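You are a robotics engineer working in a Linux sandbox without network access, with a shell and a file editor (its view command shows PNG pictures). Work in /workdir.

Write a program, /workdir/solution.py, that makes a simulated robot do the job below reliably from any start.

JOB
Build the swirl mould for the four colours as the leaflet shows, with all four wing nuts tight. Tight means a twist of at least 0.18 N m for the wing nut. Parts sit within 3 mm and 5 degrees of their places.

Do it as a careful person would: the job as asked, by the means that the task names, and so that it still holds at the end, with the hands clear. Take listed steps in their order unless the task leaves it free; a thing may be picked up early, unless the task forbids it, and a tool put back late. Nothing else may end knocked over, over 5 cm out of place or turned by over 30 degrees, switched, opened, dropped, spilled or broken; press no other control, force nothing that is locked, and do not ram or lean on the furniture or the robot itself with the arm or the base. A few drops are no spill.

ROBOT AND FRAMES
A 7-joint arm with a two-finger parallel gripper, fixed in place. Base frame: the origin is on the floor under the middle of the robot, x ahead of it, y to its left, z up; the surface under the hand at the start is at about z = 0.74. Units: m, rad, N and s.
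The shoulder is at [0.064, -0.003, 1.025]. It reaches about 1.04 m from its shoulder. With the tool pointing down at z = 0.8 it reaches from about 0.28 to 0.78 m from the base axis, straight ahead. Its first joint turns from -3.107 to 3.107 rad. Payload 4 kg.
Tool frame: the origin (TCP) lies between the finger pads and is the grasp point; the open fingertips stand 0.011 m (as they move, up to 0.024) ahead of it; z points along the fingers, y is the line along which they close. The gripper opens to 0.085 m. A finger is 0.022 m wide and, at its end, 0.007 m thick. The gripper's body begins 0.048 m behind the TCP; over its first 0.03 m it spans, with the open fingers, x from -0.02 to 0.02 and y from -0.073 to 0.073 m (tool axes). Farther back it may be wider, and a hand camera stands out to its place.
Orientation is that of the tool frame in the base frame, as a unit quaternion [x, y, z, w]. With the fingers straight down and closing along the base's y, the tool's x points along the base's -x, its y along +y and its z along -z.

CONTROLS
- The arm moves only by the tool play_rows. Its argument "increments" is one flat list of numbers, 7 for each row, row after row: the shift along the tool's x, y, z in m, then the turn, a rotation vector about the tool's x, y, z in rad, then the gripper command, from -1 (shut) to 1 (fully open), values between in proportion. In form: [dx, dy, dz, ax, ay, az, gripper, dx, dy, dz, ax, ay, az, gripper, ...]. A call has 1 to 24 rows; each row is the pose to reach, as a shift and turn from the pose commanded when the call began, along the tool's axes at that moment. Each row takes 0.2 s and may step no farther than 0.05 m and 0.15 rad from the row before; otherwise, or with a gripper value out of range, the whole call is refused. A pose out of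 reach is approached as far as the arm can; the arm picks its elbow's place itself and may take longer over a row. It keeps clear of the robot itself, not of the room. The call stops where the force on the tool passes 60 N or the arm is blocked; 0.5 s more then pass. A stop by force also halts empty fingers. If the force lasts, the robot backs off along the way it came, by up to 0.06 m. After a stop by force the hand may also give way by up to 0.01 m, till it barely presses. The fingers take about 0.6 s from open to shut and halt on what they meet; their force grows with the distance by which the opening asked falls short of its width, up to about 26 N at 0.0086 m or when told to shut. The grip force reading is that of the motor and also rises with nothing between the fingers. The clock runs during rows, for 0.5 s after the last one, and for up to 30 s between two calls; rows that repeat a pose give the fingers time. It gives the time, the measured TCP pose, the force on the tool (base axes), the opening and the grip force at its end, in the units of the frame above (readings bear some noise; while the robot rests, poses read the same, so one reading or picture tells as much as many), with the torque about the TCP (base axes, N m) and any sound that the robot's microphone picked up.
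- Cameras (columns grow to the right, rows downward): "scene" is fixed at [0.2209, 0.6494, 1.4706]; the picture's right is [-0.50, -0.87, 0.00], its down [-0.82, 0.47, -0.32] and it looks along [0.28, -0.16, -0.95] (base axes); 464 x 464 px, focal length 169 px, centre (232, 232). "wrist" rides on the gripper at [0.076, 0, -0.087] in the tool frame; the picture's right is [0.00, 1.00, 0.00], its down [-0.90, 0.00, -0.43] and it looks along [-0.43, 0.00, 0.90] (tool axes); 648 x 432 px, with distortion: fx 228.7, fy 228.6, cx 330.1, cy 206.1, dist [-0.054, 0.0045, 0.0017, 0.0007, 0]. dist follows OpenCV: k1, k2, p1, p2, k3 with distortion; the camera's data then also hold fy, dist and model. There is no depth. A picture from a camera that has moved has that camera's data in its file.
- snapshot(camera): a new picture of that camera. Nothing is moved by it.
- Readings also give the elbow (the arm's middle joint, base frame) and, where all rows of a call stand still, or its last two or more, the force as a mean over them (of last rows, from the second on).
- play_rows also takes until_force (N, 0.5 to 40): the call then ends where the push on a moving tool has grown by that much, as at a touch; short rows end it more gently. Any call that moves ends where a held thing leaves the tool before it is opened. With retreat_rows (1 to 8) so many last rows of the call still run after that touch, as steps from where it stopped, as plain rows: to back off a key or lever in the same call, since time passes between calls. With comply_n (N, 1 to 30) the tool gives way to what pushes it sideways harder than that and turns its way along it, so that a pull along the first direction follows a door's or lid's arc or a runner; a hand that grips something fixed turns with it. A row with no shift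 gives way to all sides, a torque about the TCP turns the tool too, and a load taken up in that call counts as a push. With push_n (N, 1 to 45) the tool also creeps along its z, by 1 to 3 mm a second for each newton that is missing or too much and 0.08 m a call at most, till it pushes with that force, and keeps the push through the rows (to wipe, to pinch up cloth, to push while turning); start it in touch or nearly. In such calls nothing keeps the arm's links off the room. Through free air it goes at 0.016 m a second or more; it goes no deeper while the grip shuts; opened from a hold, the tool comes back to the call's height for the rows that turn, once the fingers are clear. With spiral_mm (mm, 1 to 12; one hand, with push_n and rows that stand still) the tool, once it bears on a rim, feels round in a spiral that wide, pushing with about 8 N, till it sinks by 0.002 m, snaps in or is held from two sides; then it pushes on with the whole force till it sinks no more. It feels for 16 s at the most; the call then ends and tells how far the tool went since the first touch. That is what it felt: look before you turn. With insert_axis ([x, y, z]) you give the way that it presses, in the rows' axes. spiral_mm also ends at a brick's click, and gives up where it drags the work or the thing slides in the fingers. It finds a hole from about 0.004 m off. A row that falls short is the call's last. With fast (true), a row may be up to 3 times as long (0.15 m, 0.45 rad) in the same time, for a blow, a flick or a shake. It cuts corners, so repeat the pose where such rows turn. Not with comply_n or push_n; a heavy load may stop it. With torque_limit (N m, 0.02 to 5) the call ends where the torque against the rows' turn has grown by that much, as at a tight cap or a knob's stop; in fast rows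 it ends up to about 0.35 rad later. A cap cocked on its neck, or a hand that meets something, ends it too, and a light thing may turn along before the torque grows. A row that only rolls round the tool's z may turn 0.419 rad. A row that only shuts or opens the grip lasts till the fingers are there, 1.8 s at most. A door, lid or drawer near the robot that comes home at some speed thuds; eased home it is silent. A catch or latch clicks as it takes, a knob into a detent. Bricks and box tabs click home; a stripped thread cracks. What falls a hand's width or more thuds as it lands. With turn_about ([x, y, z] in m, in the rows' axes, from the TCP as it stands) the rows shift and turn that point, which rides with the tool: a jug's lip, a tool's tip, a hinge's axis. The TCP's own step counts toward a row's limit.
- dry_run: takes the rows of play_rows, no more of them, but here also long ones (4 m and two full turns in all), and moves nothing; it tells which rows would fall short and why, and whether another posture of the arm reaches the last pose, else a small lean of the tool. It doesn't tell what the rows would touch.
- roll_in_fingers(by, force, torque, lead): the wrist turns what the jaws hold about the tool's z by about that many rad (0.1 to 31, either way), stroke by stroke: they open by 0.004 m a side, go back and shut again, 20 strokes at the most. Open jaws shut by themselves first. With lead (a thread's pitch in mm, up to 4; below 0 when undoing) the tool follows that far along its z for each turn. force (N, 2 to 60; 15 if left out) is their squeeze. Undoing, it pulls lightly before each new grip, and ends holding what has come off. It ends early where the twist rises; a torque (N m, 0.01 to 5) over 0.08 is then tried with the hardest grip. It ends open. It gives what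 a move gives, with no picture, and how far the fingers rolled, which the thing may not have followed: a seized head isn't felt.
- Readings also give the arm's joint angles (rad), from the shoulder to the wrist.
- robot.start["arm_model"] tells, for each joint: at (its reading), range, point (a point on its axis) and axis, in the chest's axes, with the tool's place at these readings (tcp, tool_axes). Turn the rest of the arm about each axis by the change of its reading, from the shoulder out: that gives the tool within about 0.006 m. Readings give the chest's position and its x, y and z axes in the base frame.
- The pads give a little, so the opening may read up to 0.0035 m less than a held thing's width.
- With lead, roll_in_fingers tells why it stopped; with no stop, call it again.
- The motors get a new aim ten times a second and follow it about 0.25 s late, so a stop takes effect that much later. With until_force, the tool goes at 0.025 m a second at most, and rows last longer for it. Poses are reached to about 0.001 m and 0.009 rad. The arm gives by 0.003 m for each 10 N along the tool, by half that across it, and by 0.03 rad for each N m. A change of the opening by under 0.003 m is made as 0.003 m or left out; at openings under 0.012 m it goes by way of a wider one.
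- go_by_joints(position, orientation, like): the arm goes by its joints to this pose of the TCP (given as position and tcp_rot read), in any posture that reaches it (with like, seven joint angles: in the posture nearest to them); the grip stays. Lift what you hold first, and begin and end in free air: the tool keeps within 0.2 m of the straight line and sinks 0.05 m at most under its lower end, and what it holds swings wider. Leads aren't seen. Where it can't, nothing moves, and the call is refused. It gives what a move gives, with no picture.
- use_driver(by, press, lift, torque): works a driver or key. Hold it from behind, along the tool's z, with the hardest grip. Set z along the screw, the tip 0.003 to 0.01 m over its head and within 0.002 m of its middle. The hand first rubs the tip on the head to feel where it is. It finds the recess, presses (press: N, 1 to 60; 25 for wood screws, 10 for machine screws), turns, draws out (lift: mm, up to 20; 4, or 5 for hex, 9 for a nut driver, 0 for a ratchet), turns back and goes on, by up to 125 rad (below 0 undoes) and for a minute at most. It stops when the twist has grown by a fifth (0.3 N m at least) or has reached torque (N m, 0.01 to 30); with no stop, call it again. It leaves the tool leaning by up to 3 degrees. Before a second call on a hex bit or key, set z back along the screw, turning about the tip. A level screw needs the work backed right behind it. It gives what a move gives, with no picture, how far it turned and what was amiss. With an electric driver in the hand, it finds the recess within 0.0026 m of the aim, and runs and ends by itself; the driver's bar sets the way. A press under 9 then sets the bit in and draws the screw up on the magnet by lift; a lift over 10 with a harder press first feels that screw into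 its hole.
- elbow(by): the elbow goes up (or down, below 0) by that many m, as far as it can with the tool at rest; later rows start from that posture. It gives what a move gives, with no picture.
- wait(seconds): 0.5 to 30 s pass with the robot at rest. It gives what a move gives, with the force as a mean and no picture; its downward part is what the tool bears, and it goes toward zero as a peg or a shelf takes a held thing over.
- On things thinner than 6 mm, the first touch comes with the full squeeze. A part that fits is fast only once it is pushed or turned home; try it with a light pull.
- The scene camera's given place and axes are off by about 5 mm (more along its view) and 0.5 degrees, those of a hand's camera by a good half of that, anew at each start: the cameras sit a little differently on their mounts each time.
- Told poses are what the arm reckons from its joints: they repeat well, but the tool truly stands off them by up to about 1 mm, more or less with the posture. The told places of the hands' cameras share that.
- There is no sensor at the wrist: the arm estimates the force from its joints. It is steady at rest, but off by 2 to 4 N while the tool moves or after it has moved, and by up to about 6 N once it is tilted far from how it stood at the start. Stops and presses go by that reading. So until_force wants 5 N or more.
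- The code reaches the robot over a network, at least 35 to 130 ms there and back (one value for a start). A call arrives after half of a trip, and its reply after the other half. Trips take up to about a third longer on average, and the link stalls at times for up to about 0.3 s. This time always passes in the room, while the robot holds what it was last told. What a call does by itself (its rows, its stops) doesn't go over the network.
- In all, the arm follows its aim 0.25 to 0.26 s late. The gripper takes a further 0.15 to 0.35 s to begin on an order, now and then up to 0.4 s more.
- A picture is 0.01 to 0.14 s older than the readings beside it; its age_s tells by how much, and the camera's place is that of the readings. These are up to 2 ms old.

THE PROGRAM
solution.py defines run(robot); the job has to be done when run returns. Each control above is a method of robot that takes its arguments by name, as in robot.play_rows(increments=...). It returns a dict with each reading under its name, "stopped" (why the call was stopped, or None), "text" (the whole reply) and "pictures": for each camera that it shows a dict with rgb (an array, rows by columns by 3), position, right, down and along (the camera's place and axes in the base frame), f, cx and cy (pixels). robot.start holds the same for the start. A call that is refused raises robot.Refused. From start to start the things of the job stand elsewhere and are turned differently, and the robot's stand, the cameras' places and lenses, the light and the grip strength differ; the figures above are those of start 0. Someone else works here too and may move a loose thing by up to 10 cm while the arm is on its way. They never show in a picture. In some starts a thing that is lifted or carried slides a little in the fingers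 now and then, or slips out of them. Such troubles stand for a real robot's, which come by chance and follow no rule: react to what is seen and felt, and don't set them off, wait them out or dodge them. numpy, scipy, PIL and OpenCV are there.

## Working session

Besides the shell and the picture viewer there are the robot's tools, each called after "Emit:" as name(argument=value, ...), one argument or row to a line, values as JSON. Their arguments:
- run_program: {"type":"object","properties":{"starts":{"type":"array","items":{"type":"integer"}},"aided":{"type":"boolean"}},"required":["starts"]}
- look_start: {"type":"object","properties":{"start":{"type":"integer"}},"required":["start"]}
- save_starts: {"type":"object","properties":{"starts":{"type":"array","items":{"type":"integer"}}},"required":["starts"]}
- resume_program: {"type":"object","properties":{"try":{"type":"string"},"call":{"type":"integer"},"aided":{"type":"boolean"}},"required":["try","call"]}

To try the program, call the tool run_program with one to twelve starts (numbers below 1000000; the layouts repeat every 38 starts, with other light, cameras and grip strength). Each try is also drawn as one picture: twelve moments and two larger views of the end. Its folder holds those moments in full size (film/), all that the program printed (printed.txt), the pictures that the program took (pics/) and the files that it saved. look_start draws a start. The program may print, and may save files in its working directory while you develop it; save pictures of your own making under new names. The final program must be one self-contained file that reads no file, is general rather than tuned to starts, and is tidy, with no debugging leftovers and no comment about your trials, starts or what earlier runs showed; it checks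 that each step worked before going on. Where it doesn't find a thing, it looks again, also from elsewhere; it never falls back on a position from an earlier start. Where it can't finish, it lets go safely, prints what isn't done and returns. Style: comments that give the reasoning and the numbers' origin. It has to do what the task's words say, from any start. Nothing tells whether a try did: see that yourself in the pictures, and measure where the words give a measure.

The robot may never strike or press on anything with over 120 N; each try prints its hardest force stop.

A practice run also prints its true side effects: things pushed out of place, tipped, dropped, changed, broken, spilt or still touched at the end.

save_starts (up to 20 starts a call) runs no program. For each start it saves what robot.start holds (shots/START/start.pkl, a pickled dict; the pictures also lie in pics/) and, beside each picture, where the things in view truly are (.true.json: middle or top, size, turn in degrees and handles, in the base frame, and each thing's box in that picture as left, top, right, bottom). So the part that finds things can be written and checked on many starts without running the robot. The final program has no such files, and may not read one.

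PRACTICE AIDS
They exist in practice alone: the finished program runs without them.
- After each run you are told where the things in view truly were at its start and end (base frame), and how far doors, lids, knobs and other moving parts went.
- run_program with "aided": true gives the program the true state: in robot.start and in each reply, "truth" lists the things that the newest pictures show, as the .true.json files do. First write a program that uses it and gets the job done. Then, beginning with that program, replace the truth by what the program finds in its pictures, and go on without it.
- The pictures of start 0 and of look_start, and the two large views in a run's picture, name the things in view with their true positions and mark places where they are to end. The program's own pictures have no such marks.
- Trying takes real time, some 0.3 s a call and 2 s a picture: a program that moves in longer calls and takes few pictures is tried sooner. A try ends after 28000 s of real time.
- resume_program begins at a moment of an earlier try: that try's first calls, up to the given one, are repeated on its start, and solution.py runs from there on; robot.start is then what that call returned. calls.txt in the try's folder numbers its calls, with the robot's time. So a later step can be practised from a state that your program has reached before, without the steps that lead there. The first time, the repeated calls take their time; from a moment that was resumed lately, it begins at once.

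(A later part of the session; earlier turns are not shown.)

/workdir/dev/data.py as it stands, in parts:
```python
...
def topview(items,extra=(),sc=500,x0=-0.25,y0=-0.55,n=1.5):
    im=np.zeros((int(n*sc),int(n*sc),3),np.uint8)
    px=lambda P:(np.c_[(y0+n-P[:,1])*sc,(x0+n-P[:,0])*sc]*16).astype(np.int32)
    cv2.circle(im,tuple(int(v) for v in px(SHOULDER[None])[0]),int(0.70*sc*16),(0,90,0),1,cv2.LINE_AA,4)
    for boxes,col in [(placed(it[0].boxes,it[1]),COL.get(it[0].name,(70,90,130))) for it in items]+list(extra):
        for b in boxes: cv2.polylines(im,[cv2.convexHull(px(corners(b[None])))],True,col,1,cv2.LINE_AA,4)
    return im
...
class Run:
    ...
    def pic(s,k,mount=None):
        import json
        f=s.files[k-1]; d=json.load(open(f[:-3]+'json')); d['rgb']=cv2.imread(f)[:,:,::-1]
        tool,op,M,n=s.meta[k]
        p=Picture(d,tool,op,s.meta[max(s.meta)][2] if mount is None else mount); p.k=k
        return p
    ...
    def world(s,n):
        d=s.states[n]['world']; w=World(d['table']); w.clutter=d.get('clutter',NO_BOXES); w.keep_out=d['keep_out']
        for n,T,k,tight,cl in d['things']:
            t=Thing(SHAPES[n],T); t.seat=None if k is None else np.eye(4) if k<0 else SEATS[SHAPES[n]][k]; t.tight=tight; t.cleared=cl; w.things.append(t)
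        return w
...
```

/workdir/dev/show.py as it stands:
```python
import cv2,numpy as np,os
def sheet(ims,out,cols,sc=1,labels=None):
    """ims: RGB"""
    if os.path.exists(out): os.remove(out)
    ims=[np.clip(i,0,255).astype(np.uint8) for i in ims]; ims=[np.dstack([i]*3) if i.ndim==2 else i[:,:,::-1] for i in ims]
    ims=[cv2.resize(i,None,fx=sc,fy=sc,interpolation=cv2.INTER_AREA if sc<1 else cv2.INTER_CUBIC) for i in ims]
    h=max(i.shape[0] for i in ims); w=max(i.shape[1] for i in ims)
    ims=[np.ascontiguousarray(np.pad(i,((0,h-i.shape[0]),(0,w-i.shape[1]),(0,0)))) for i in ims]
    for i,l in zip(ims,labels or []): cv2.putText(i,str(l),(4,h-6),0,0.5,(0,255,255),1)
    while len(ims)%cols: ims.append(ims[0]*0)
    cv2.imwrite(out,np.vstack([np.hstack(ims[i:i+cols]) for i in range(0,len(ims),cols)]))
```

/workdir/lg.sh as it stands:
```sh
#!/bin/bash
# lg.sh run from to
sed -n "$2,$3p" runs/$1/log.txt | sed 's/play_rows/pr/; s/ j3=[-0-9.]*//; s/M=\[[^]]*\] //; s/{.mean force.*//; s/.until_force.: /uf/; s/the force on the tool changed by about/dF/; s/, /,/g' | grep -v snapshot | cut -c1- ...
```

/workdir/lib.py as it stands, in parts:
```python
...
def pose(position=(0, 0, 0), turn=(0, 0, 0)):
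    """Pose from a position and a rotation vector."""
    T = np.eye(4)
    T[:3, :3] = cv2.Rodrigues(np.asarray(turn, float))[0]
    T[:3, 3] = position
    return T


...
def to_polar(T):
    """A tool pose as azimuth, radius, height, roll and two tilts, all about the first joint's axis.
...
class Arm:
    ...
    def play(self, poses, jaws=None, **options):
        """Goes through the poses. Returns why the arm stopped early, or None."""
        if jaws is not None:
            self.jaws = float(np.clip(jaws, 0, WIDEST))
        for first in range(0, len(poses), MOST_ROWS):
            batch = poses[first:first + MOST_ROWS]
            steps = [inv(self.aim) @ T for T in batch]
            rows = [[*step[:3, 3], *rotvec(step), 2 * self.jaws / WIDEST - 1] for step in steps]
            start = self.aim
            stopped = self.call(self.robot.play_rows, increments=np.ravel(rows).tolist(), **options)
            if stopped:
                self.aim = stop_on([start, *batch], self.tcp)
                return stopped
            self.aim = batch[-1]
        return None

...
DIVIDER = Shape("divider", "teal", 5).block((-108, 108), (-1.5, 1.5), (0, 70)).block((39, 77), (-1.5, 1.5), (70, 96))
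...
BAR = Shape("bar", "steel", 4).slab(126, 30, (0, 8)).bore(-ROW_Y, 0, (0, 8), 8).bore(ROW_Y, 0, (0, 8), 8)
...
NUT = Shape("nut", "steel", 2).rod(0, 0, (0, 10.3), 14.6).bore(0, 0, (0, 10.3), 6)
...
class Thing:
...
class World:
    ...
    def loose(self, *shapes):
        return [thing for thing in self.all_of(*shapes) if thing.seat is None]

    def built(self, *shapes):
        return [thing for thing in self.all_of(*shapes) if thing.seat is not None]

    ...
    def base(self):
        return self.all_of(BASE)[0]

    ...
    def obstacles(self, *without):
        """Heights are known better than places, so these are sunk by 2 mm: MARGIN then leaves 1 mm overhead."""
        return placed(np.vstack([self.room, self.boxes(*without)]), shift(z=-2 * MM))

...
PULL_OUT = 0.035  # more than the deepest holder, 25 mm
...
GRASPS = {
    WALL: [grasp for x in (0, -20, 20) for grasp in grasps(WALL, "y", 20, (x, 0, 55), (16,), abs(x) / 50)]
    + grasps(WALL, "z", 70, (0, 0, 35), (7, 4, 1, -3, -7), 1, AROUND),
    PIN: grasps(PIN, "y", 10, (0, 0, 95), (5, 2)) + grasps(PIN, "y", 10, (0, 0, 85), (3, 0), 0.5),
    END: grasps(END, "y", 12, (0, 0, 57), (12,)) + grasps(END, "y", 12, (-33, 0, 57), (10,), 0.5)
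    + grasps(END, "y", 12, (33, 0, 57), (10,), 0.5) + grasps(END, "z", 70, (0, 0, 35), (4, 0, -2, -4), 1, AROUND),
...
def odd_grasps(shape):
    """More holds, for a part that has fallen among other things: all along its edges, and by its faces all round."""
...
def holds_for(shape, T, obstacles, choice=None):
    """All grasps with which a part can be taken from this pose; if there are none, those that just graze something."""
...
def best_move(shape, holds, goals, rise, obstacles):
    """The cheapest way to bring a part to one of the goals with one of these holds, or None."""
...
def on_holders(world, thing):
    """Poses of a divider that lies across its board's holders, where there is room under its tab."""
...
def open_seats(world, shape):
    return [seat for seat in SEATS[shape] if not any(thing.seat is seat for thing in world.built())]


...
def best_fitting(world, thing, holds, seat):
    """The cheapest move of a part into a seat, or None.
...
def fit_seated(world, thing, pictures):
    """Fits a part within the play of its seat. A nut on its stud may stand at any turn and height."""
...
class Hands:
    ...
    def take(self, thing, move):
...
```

```bash
cd /workdir; ./lg.sh 027_start15 600 700 140 | grep -v -E 'fit (end|mould)' | head -70
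```

```text
   fit divider p107 n=153 s=0.80 d=[0.9,-0.0,-1.3] [0.3,-0.6,-0.1]
   fit divider p107 n=153 s=0.88 d=[-0.2,0.7,-3.0] [-0.1,0.0,0.3]
#342 pr 1  t=647.8 p=[0.4207,0.5262,0.9376] F=[-0.6,0.3,1.9] op=0.038 ff=23.8  
   fit divider p108 n=153 s=0.90 d=[0.1,0.0,-0.2] [-0.0,-0.1,-0.0]
   fit divider p108 n=153 s=0.89 d=[0.1,0.1,-0.4] [-0.0,-0.1,-0.0]
#344 pr 1  t=648.7 p=[0.4208,0.5272,0.9369] F=[-0.6,0.3,1.7] op=0.038 ff=24.0  
#345 pr 3 {uf7} t=650.1 p=[0.4207,0.5273,0.9286] F=[-0.3,-0.1,2.9] op=0.038 ff=24.0 stopped in row 3: the force on the tool changed by as mu
#346 pr 1  t=650.9 p=[0.4215,0.5268,0.9375] F=[1.1,1.3,1.7] op=0.038 ff=23.3  
   fit divider p109 n=153 s=0.90 d=[0.1,0.1,-0.3] [0.1,-0.1,-0.0]
   fit divider p109 n=153 s=0.88 d=[0.1,0.2,-0.4] [0.0,-0.1,-0.0]
#348 pr 1  t=651.8 p=[0.4209,0.5282,0.9372] F=[1.6,0.2,2.6] op=0.038 ff=24.3  
#349 pr 3 {uf7} t=653.2 p=[0.4207,0.5282,0.9286] F=[1.7,-0.3,3.2] op=0.038 ff=24.6 stopped in row 3: the force on the tool changed by as muc
#350 pr 1  t=654.0 p=[0.4207,0.528,0.9368] F=[0.6,-0.9,0.4] op=0.038 ff=23.6  
   fit divider p110 n=153 s=0.88 d=[0.2,0.4,-0.3] [0.3,-0.1,-0.0]
   fit divider p110 n=153 s=0.89 d=[0.2,0.5,-0.3] [0.3,-0.1,-0.0]
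#352 pr 3 {uf7} t=655.6 p=[0.4209,0.5281,0.9285] F=[0.8,0.7,2.1] op=0.038 ff=23.5 stopped in row 3: the force on the tool changed by as much
#353 pr 1  t=656.6 p=[0.4208,0.5277,0.9362] F=[1.5,-0.7,-0.1] op=0.038 ff=23.9  
   fit divider p111 n=153 s=0.88 d=[0.3,0.4,-0.4] [0.4,-0.3,-0.0]
   fit divider p111 n=153 s=0.88 d=[0.3,0.5,-0.4] [0.4,-0.3,-0.0]
#355 pr 1  t=657.5 p=[0.4219,0.5271,0.9377] F=[0.4,0.1,1.5] op=0.038 ff=23.2  
#356 pr 3 {uf7} t=659.0 p=[0.4225,0.5267,0.9273] F=[0.4,-0.6,2.8] op=0.038 ff=23.7 stopped in row 3: the force on the tool changed by as muc
#357 pr 1  t=659.7 p=[0.4218,0.5268,0.9366] F=[1.8,0.7,-0.1] op=0.038 ff=23.8  
   fit divider p112 n=153 s=0.88 d=[0.3,0.4,-0.3] [0.3,-0.3,-0.0]
   fit divider p112 n=153 s=0.87 d=[0.2,0.5,-0.4] [0.4,-0.2,-0.0]
#359 pr 1  t=660.6 p=[0.4204,0.5262,0.937] F=[0.9,0.7,0.4] op=0.038 ff=24.1  
#360 pr 3 {uf7} t=661.9 p=[0.4206,0.5266,0.922] F=[2.1,0.4,1.3] op=0.038 ff=23.7  
   fit divider p113 n=149 s=0.89 d=[0.4,0.5,-0.4] [0.4,-0.3,0.0]
   fit divider p113 n=149 s=0.86 d=[0.3,0.6,-0.5] [0.4,-0.2,-0.0]
#362 pr 11 {uf7} t=665.1 p=[0.4206,0.5268,0.8591] F=[1.3,-1.0,4.0] op=0.038 ff=23.9  
   fit divider p114 n=82 s=0.91 d=[-0.1,-1.4,0.2] [-0.7,0.1,0.2]
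   fit divider p114 n=82 s=0.91 d=[-0.0,-2.2,0.3] [-1.2,0.1,0.2]
#364 pr 5  t=667.2 p=[0.4206,0.5268,0.8588] F=[1.2,-0.5,2.6] op=0.06 ff=0.1  
#365 pr 4  t=668.6 p=[0.4207,0.5263,0.9197] F=[-0.3,0.7,0.4] op=0.06 ff=0.0  
   fit wall p115 n=127 s=0.69 d=[-0.1,-0.2,0.0] [0.0,-0.0,0.0]
   fit wall p115 n=186 s=0.94 d=[-0.0,0.2,-0.0] [-0.0,-0.0,0.1]
   fit pin p115 n=48 s=0.65 d=[0.3,-0.1,0.0] [0.0,0.0,0.0]
   fit pin p115 n=0 s=0.00 d=[-0.0,0.0,-0.0] [0.0,-0.0,0.0]
   fit divider p115 n=94 s=0.97 d=[-0.3,-0.0,0.0] [-0.0,0.0,-0.2]
=== STEP call 366 t=668.6 built 9
#367 pr 24  t=674.6 p=[0.697,0.1456,0.9044] F=[0.8,1.2,1.3] op=0.0852 ff=0.1  
#369 pr 24  t=680.1 p=[0.6967,0.1458,0.9041] F=[0.2,-0.2,2.6] op=0.0852 ff=0.1  
#370 pr 2  t=681.1 p=[0.6969,0.1454,0.9043] F=[1.1,0.8,0.9] op=0.0852 ff=0.2  
   fit divider p116 n=307 s=0.85 d=[-0.0,0.0,-0.0] [-0.0,-0.0,0.0]
=== holds divider 70 err=[0.7,-1.2,0.0] tilt 0/0 yaw 45.0/44.8
=== take divider lean 10 10 w 0.038 open 0.06 0.06 cost 0.07
#372 pr 24  t=687.9 p=[0.7277,0.194,0.9038] F=[-0.5,0.9,2.7] op=0.06 ff=0.1  
#373 pr 3  t=689.1 p=[0.7282,0.1957,0.9041] F=[0.7,0.5,2.6] op=0.06 ff=0.2  
   fit divider p118 n=155 s=0.83 d=[0.3,0.0,-0.0] [0.0,-0.0,0.1]
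#375 pr 1  t=690.0 p=[0.7312,0.1926,0.8788] F=[1.1,2.0,2.4] op=0.06 ff=0.0  
#376 pr 6 {uf7} t=692.0 p=[0.7362,0.1881,0.8441] F=[1.1,2.2,3.4] op=0.06 ff=0.1  
#377 pr 5  t=694.0 p=[0.7357,0.1884,0.8447] F=[0.7,0.7,2.2] op=0.038 ff=23.9  
#378 pr 4  t=695.6 p=[0.7363,0.1889,0.8795] F=[0.5,1.5,1.5] op=0.038 ff=23.8  
#379 pr 22  t=700.5 p=[0.3916,0.4922,0.9497] F=[3.2,0.8,0.7] op=0.038 ff=23.6  
   fit divider p119 n=149 s=0.85 d=[-0.4,1.0,-0.2] [0.1,0.1,-0.0]
   fit divider p119 n=149 s=0.90 d=[-0.6,1.1,-1.0] [-0.0,0.4,0.1]
#381 pr 1  t=701.5 p=[0.3927,0.4931,0.9341] F=[1.6,0.4,1.4] op=0.038 ff=23.7  
```

```bash
cd /workdir; for s in 15 16 25 26 27 29 30 32; do echo -n "$s: "; for k in mould pin divider nut end wall bar comb; do grep "fit $k " runs/027_start$s/log.txt | awk -v k=$k '{split($4,a,"=");split($5,b,"="); if (a[2]>40) print b[2]}' | sort -n | awk -v k=$k '{v[NR]=$1} END{printf "%s %s/%s/%s  ",k,v[1],v[int(NR/10)+1],v[int(NR/2)+1]}'; done; echo; done; ./lg.sh 027_start25 1097 1150 140 | grep -v -E 'fit (end|mould)'
```

```text
15: mould 0.64/0.69/0.75  pin 0.45/0.55/0.71  divider 0.72/0.78/0.86  nut 0.65/0.70/0.79  end 0.62/0.69/0.83  wall 0.56/0.74/0.90  bar 0.67/0.68/0.77  comb 0.72/0.74/0.81  
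16: mould 0.56/0.68/0.82  pin 0.57/0.62/0.74  divider 0.71/0.76/0.84  nut 0.71/0.75/0.81  end 0.59/0.70/0.86  wall 0.62/0.84/0.92  bar 0.66/0.69/0.79  comb 0.74/0.77/0.84  
25: mould 0.61/0.69/0.80  pin 0.40/0.59/0.69  divider 0.75/0.79/0.87  nut 0.22/0.72/0.80  end 0.51/0.70/0.85  wall 0.34/0.77/0.88  bar 0.48/0.67/0.78  comb 0.72/0.73/0.79  
26: mould 0.58/0.61/0.73  pin 0.11/0.15/0.60  divider 0.69/0.72/0.79  nut 0.55/0.58/0.71  end 0.48/0.59/0.74  wall 0.50/0.71/0.85  bar 0.58/0.60/0.71  comb 0.44/0.55/0.74  
27: mould 0.47/0.66/0.75  pin 0.40/0.52/0.67  divider 0.68/0.71/0.81  nut 0.60/0.66/0.76  end 0.50/0.68/0.80  wall 0.67/0.77/0.89  bar 0.72/0.77/0.85  comb 0.65/0.73/0.77  
29: mould 0.71/0.72/0.76  pin 0.53/0.56/0.71  divider 0.08/0.56/0.72  nut //  end 0.04/0.61/0.71  wall 0.40/0.74/0.83  bar 0.43/0.43/0.72  comb 0.73/0.73/0.79  
30: mould 0.12/0.70/0.80  pin 0.38/0.54/0.71  divider 0.77/0.82/0.88  nut 0.63/0.70/0.78  end 0.54/0.72/0.81  wall 0.58/0.76/0.88  bar 0.70/0.73/0.80  comb 0.72/0.76/0.80  
32: mould 0.59/0.68/0.78  pin 0.36/0.60/0.71  divider 0.77/0.80/0.85  nut 0.64/0.72/0.80  end 0.60/0.74/0.84  wall 0.75/0.78/0.90  bar 0.71/0.74/0.82  comb 0.73/0.75/0.83  
#613 pr 5  t=1210.6 p=[0.4157,0.0345,0.768] F=[1.2,0.6,-0.5] op=0.0411 ff=0.2  
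#614 pr 3 {uf7} t=1212.0 p=[0.4158,0.0347,0.7656] F=[-0.3,-0.4,-0.1] op=0.0411 ff=0.7 stopped in row 3: the force on the tool changed by as 
#615 pr 1  t=1212.8 p=[0.4158,0.0347,0.7656] F=[-0.4,-0.4,-0.2] op=0.0411 ff=0.2  
#616 pr 5  t=1214.8 p=[0.4159,0.0348,0.7664] F=[1.2,-0.3,1.7] op=0.0348 ff=38.4  
#617 pr 4  t=1216.2 p=[0.4148,0.035,0.8011] F=[0.6,0.1,-1.3] op=0.0348 ff=38.7  
#618 pr 24  t=1222.0 p=[0.3887,0.4436,0.9137] F=[-1.8,1.4,-3.5] op=0.0348 ff=38.8  
#619 pr 5  t=1224.1 p=[0.348,0.4958,0.8875] F=[-0.7,1.5,-3.9] op=0.0348 ff=38.5  
#620 elbow 0 {'by': 0.2} t=1225.6 p=[0.3478,0.4953,0.8874] F=[-2.5,0.4,-3.8] op=0.0348 ff=39.2  {'out of reach,approached as far as the arm 
   fit nut p160 n=153 s=0.85 d=[0.1,0.7,0.3] [7.2,-1.0,1.4]
   fit nut p160 n=153 s=0.85 d=[0.1,0.5,0.5] [7.7,-0.9,1.5]
#622 pr 2  t=1226.8 p=[0.3503,0.4949,0.8735] F=[-1.1,0.7,-4.5] op=0.0348 ff=38.5  
   fit nut p161 n=153 s=0.81 d=[0.0,0.6,0.4] [7.2,-0.9,1.8]
   fit nut p161 n=153 s=0.83 d=[0.0,0.1,0.9] [7.7,-0.7,2.1]
#624 pr 3 {uf7} t=1228.5 p=[0.3514,0.4961,0.8681] F=[-1.7,1.2,-2.1] op=0.0348 ff=38.8 stopped in row 3: the force on the tool changed by as 
#625 pr 1  t=1229.3 p=[0.3508,0.4949,0.8706] F=[-2.6,2.5,-3.4] op=0.0348 ff=38.7  
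   fit nut p162 n=153 s=0.80 d=[0.1,0.4,0.2] [6.0,-0.9,1.6]
   fit nut p162 n=153 s=0.80 d=[0.1,0.0,0.6] [6.4,-0.6,2.1]
#627 pr 1  t=1230.3 p=[0.3497,0.4951,0.8714] F=[-1.2,1.7,-4.0] op=0.0348 ff=38.7  
   fit nut p163 n=153 s=0.82 d=[0.1,0.3,0.3] [5.8,-0.8,1.6]
   fit nut p163 n=153 s=0.80 d=[0.1,-0.4,1.0] [6.3,-0.9,1.9]
#629 pr 1  t=1231.3 p=[0.3509,0.4952,0.8742] F=[-2.1,1.3,-3.9] op=0.0348 ff=38.6  
#630 pr 3 {uf7} t=1232.8 p=[0.3515,0.4961,0.8674] F=[-2.1,2.3,-1.7] op=0.0348 ff=38.6 stopped in row 3: the force on the tool changed by as 
#631 pr 1  t=1233.5 p=[0.3498,0.4952,0.8703] F=[-1.1,0.8,-3.6] op=0.0348 ff=38.6  
   fit nut p164 n=153 s=0.82 d=[0.1,-0.1,0.1] [3.9,-0.5,2.5]
   fit nut p164 n=153 s=0.79 d=[0.1,-0.9,0.8] [4.2,-0.4,2.6]
#633 pr 1  t=1234.5 p=[0.3493,0.4956,0.8725] F=[-1.8,0.9,-3.5] op=0.0348 ff=38.7  
   fit nut p165 n=153 s=0.83 d=[0.1,-0.1,0.0] [3.8,-0.5,2.5]
   fit nut p165 n=153 s=0.80 d=[0.1,-0.7,0.6] [4.2,-0.5,2.6]
#635 pr 1  t=1235.6 p=[0.3494,0.4966,0.8727] F=[-2.2,0.8,-3.0] op=0.0348 ff=38.7  
#636 pr 3 {uf7} t=1236.8 p=[0.3497,0.4958,0.8576] F=[-0.9,0.8,-1.8] op=0.0348 ff=39.2  
   fit nut p166 n=153 s=0.80 d=[-0.0,0.1,0.1] [4.5,-0.4,2.4]
   fit nut p166 n=153 s=0.80 d=[0.0,-0.3,0.5] [4.7,-0.5,2.2]
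#638 pr 1 {uf7} t=1237.7 p=[0.3497,0.4958,0.8576] F=[-1.8,-0.8,0.2] op=0.0348 ff=39.2  
   fit nut p167 n=153 s=0.83 d=[-0.1,0.1,0.0] [4.5,-0.1,2.8]
```

```bash
cd /workdir; grep -n 'STEP' runs/027_start29/log.txt | tail -6; cat dev/t_drops.py; cat dev/lab.py; cd dev; cat > tmp.py <<'E'
from data import *
r=Run('027_start29')
n=max(k for k in r.states if r.states[k]['tag']=='step')
for n in sorted(k for k in r.states if r.states[k]['tag']=='step')[-4:]:
    w=r.world(n); t=w.loose(DIVIDER)[0]
    ob=w.obstacles(t)
    print(n,t.pose[:3,3],to_polar(t.pose)[:2])
    for ch in (GRASPS[DIVIDER],odd_grasps(DIVIDER)):
        H=holds_for(DIVIDER,t.pose,ob,ch)
        print(len(H),sorted({(round(np.degrees(np.arccos(-h.grasp.pose[2,2]))),round(np.degrees(np.arccos(-(h.take.part@h.grasp.pose)[2,2]))),round(h.grasp.width*1000),int(np.sign(h.grasp.pose[2,0]))) for h in H}))
        oh=on_holders(w,t); print(' onh',len(oh),best_move(DIVIDER,H,oh,PULL_OUT,ob) is not None,[best_fitting(w,t,H,s) is not None for s in open_seats(w,DIVIDER)])
    ok=[]
    for T in oh:
        H=holds_for(DIVIDER,T,ob); ok.append((len(H),any(best_fitting(w,t,H,s) is not None for s in open_seats(w,DIVIDER))))
    print(ok)
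sheet([topview([(t.shape,t.pose) for t in w.things])],'/workdir/v.png',1)
E
OMP_NUM_THREADS=1 python tmp.py
```

```text
964:=== STEP call 581 t=1129.2 built 8
1017:=== STEP call 604 t=1169.5 built 9
1034:=== STEP call 616 t=1198.3 built 9
1050:=== STEP call 627 t=1226.2 built 9
1065:=== STEP call 637 t=1250.4 built 9
1081:=== STEP call 648 t=1279.2 built 9
from dropsim import *
from collections import Counter
C=pickle.load(open('/workdir/data/drops.pkl','rb'))
def case(k):
    i,d,j=C[k]; w=World(d['table']); w.clutter=d['clutter']; w.keep_out=d['keep_out']
    for n,T,q,tight,cl in d['things']:
        t=Thing(SHAPES[n],T); t.seat=None if q is None else np.eye(4) if q<0 else SEATS[SHAPES[n]][q]; t.tight=tight; t.cleared=cl; w.things.append(t)
    return w,w.things[j]
def chain(w,t,n=5):
    out=[]; seats=open_seats(w,t.shape) if due(w) is t.shape else []
    for _ in range(n):
        for choice in (None,odd_grasps(t.shape)):
            H=holds_for(t.shape,t.pose,w.obstacles(t),choice)
            if any(best_fitting(w,t,H,s) for s in seats): return out+['Fit' if choice else 'fit']
            m=H and best_set_down(w,t,H,free_spots(w,t))
            if m: break
        if not m:
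            sh=best_shove(w,t,np.random.default_rng(0))
            if not sh: return out+['NOMOVE' if H else 'NOHOLD']
            d=sh[1][:3,3]-sh[0][:3,3]; t.pose=settle_pose(t.shape,moved(t.pose,d-6*MM*unit(d)),w.boxes(t),np.random.default_rng(0)); out.append('shove'); continue
        out.append('Set' if choice else 'set'); t.pose=m.leave.part
        if not seats: return out
        if t.pose[2,2]>0.85: t.pose=resting(t.shape,pose(t.pose[:3,3],(0,0,heading(t.pose[:3,0]))),corners(t.boxes)[:,2].min())
    return out+['LOOP']
def one(k):
    w,t=case(k); m=middle(t.shape,t.pose); l=carry(inv(w.base.pose),m)
    where='mould' if clearance(t.boxes,np.vstack([x.boxes for x in w.built()]))<0.003 else 'else'
    return k,t.shape.name,where,' '.join(chain(w,t))
if __name__=='__main__':
    from multiprocessing import Pool
    with Pool(2) as p: R=p.map(one,[int(a) for a in sys.argv[1:]] or range(len(C)),4)
    pickle.dump(R,open('/workdir/data/drops_out.pkl','wb'))
    for s in SEATS:
        for where in ('else','mould'): print(s.name,where,dict(Counter(r[3] for r in R if r[1]==s.name and r[2]==where).most_common()))

DROP['p']=1; DROP['span']=(1,17)
def job(robot):
    b=Builder(robot); b.back_off(); b.look_round()
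    for shape in (NUT,BAR,DIVIDER,COMB,END,PIN,WALL,DIVIDER,END,PIN):
        try:
            pairs=pairing(b.world,shape)
            pairs=[p for p in pairs if p[0].pose[2,2]>0.98] or pairs
            if not pairs: continue
            b.carry_on(pairs[0][0],b.holds_on(pairs[0][0]),[pairs[0][1]])
        except Trouble: pass
        b.doubt=None
        try:
            b.back_off()
            if b.held: b.put_down(); b.back_off()
            old=[x for x in b.robot.seen.values()]
            b.robot.all=[]; b.look_round()
            c=[x for x in b.robot.all if KIND.get(x['name']) is shape]
            x=max(c,key=lambda x:min([np.linalg.norm(np.subtract(x['centre'],y['centre'])) for y in old if y['name']==x['name']]+[9]))
            b.robot.seen={(y['name'],tuple(y['centre'])):y for y in b.robot.all}
            log('=== DROPPED',shape.name,x['centre'],'tilt',x['tilt'],'found',min([round(np.linalg.norm(middle(shape,t.pose)-x['centre'])/MM) for t in b.world.loose(shape)]+[999]))
            b.look_from_both_sides(np.array(x['centre'])+0.02*UP)
        except (Trouble,ValueError): pass
Spy.all=[]; Spy.seen={}
_look2=Hands.look
def look(self):
    p=_look2(self); self.robot.all=self.robot.all+self.robot.truth
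    if self.rounds==1: self.robot.seen={(y['name'],tuple(y['centre'])):y for y in self.robot.all}
    return p
Hands.look=look
616 [0.016 0.63  0.744] [1.641 0.632]
17 [(40, 47, 38, -1), (50, 37, 38, -1), (50, 37, 38, 1), (60, 27, 38, -1), (60, 27, 38, 1), (70, 17, 38, -1), (70, 17, 38, 1), (80, 7, 38, -1), (80, 7, 38, 1), (90, 3, 38, -1), (90, 3, 38, 1), (100, 13, 38, -1), (100, 13, 38, 1)]
 onh 24 True [False]
8 [(90, 3, 70, -1), (90, 3, 70, 1), (90, 14, 70, 1)]
 onh 24 True [False]
[(22, False), (114, False), (50, False), (24, False), (20, False), (114, False), (40, False), (12, False), (34, False), (87, False), (33, False), (12, False), (52, False), (28, False), (39, False), (24, False), (52, False), (28, False), (15, False), (24, False), (36, False), (47, False), (15, False), (12, False)]
627 [0.022 0.617 0.745] [1.632 0.618]
20 [(40, 47, 38, -1), (40, 47, 38, 1), (50, 37, 38, -1), (50, 37, 38, 1), (60, 27, 38, -1), (60, 27, 38, 1), (70, 17, 38, -1), (70, 17, 38, 1), (80, 7, 38, -1), (80, 7, 38, 1), (90, 3, 38, -1), (90, 3, 38, 1), (100, 13, 38, -1), (100, 13, 38, 1)]
 onh 24 True [False]
7 [(90, 3, 70, -1), (90, 14, 70, 1), (90, 17, 70, -1)]
 onh 24 True [False]
[(22, False), (114, False), (50, False), (24, False), (20, False), (114, False), (40, False), (12, False), (34, False), (87, False), (33, False), (12, False), (52, False), (28, False), (39, False), (24, False), (52, False), (28, False), (15, False), (24, False), (36, False), (47, False), (15, False), (12, False)]
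637 [0.004 0.624 0.745] [1.66  0.627]
23 [(40, 47, 38, -1), (50, 37, 38, -1), (50, 37, 38, 1), (60, 27, 38, -1), (60, 27, 38, 1), (70, 17, 38, -1), (70, 17, 38, 1), (80, 8, 38, -1), (80, 8, 38, 1), (90, 3, 38, -1), (90, 3, 38, 1), (100, 13, 38, -1), (100, 13, 38, 1)]
 onh 24 True [False]
8 [(90, 3, 70, -1), (90, 14, 70, 1), (90, 17, 70, -1)]
 onh 24 True [False]
[(22, False), (114, False), (50, False), (24, False), (20, False), (114, False), (40, False), (12, False), (34, False), (87, False), (33, False), (12, False), (52, False), (28, False), (39, False), (24, False), (52, False), (28, False), (15, False), (24, False), (36, False), (47, False), (15, False), (12, False)]
648 [-0.006  0.611  0.745] [1.678 0.615]
25 [(40, 48, 38, -1), (50, 38, 38, -1), (50, 38, 38, 1), (60, 28, 38, -1), (60, 28, 38, 1), (70, 18, 38, -1), (70, 18, 38, 1), (80, 8, 38, -1), (80, 8, 38, 1), (90, 3, 38, -1), (90, 3, 38, 1), (100, 13, 38, -1), (100, 13, 38, 1)]
 onh 24 True [False]
8 [(90, 3, 70, -1), (90, 13, 70, 1), (90, 17, 70, -1)]
 onh 24 True [False]
[(22, False), (114, False), (50, False), (24, False), (20, False), (114, False), (40, False), (12, False), (34, False), (87, False), (33, False), (12, False), (52, False), (28, False), (39, False), (24, False), (52, False), (28, False), (15, False), (24, False), (36, False), (47, False), (15, False), (12, False)]
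```

View /workdir/v.png

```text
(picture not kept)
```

```bash
cd /workdir/dev; cat > tmp.py <<'E'
from data import *
for s in (15,16,25,26,27,30,32):
    r=Run(f'027_start{s}'); out=[]; pos=[]
    for n,d in r.states.items():
        if d['tag']!='step': continue
        w=r.world(n)
        if len(w.built(BAR))<2: continue
        k=d['k']; p=r.pic(k)
        for seat in open_seats(w,NUT):
            t=Thing(NUT,w.base.pose@seat,seat)
            f=fit_seated(w,t,[p])
            if f.count>60 and np.linalg.norm(p.eye-t.pose[:3,3])<0.25: out.append(round(float(f.support),2))
        for t in w.built(NUT):
            f=fit_seated(w,t,[p])
            if f.count>60 and np.linalg.norm(p.eye-t.pose[:3,3])<0.25: pos.append(round(float(f.support),2))
    print(s,'empty',sorted(out),'nut',sorted(pos))
E
OMP_NUM_THREADS=1 python tmp.py
```

```text
15 empty [0.16, 0.17, 0.19, 0.21, 0.26, 0.26] nut [0.69, 0.73, 0.77, 0.79, 0.8, 0.82, 0.87]
16 empty [0.26, 0.26, 0.31, 0.38] nut [0.73, 0.77, 0.78, 0.79, 0.79, 0.81, 0.83, 0.85, 0.87]
25 empty [0.2, 0.21, 0.22, 0.24, 0.36, 0.36] nut [0.69, 0.71, 0.75, 0.76, 0.78, 0.78, 0.81, 0.82, 0.83]
26 empty [0.17, 0.18, 0.18, 0.2, 0.2, 0.25, 0.25] nut [0.64, 0.65, 0.66, 0.71, 0.84]
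27 empty [0.17, 0.2, 0.21, 0.24, 0.25] nut [0.5, 0.53, 0.63, 0.64, 0.66, 0.69, 0.69, 0.7, 0.73, 0.73, 0.74, 0.74, 0.75, 0.81, 0.84]
30 empty [0.2, 0.21, 0.23, 0.26, 0.28, 0.32] nut [0.72, 0.74, 0.74, 0.75, 0.77, 0.77, 0.77, 0.79, 0.79, 0.83]
32 empty [0.18, 0.19, 0.24, 0.24, 0.28, 0.3] nut [0.68, 0.7, 0.75, 0.75, 0.75, 0.76, 0.79, 0.81, 0.82, 0.85]
```

```bash
cd /workdir; grep -h -B1 -A3 'TROUBLE.*left the tool' runs/02[4-7]*/log.txt | grep -E '^#' | sed 's/play_rows/pr/; s/ j3=[-0-9.]*//; s/M=\[[^]]*\] //; s/F=\[[^]]*\] //' | cut -c1-110 | head -40
```

```text
#155 pr 4  t=300.4 p=[0.2322, 0.4914, 0.8914] op=0.0 ff=28.9 stopped in row 4: the held thing left the tool; t
#156 pr 5  t=301.9 p=[0.2324, 0.4909, 0.9601] op=0.0 ff=29.2  
#196 pr 24  t=356.7 p=[0.7291, -0.0441, 0.9725] op=0.0 ff=29.4 stopped in row 4: the held thing left the tool;
#197 pr 5  t=358.4 p=[0.659, -0.0389, 0.9721] op=0.0 ff=28.7  
#355 pr 4  t=791.2 p=[0.2056, 0.5645, 0.8462] op=0.0 ff=20.7 stopped in row 4: the held thing left the tool; t
#356 pr 5  t=793.3 p=[0.2055, 0.5643, 0.8462] op=0.0416 ff=0.0  
#357 pr 4  t=794.7 p=[0.2057, 0.564, 0.9063] op=0.0416 ff=0.0  
#145 pr 4  t=329.5 p=[0.5869, -0.3475, 0.8798] op=0.0099 ff=2.6 stopped in row 4: the held thing left the tool
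#146 pr 11  t=333.2 p=[0.5596, -0.3297, 0.9596] op=0.0 ff=20.7  
#273 pr 11  t=457.7 p=[0.5141, 0.4236, 1.0504] op=0.0 ff=28.8 stopped in row 10: the held thing left the tool;
#274 pr 2  t=458.7 p=[0.4996, 0.4103, 1.0507] op=0.0 ff=28.4  
#174 pr 17  t=331.8 p=[0.2497, 0.5718, 0.8656] op=0.0 ff=24.2 stopped in row 1: the held thing left the tool; 
#175 pr 5  t=334.2 p=[0.2501, 0.5719, 0.8656] op=0.0339 ff=0.0  
#176 pr 4  t=335.6 p=[0.2493, 0.5713, 0.9256] op=0.0339 ff=0.1  
#691 pr 21  t=1355.5 p=[0.4769, 0.3531, 0.9012] op=0.0 ff=18.6 stopped in row 4: the held thing left the tool;
#692 pr 4  t=1357.0 p=[0.476, 0.3529, 0.961] op=0.0 ff=18.4  
#182 pr 18  t=344.3 p=[0.3152, 0.5724, 0.8531] op=0.0 ff=24.8 stopped in row 1: the held thing left the tool; 
#183 pr 5  t=346.4 p=[0.3153, 0.5725, 0.8532] op=0.0338 ff=0.1  
#184 pr 4  t=347.8 p=[0.3158, 0.5722, 0.9135] op=0.0338 ff=0.2  
#310 pr 24  t=630.0 p=[0.7318, -0.0451, 0.8738] op=0.0 ff=24.5 stopped in row 1: the held thing left the tool;
#311 pr 5  t=632.4 p=[0.7318, -0.0451, 0.874] op=0.0338 ff=0.0  
#312 pr 4  t=633.7 p=[0.7061, -0.0297, 0.9261] op=0.0338 ff=0.0  
```

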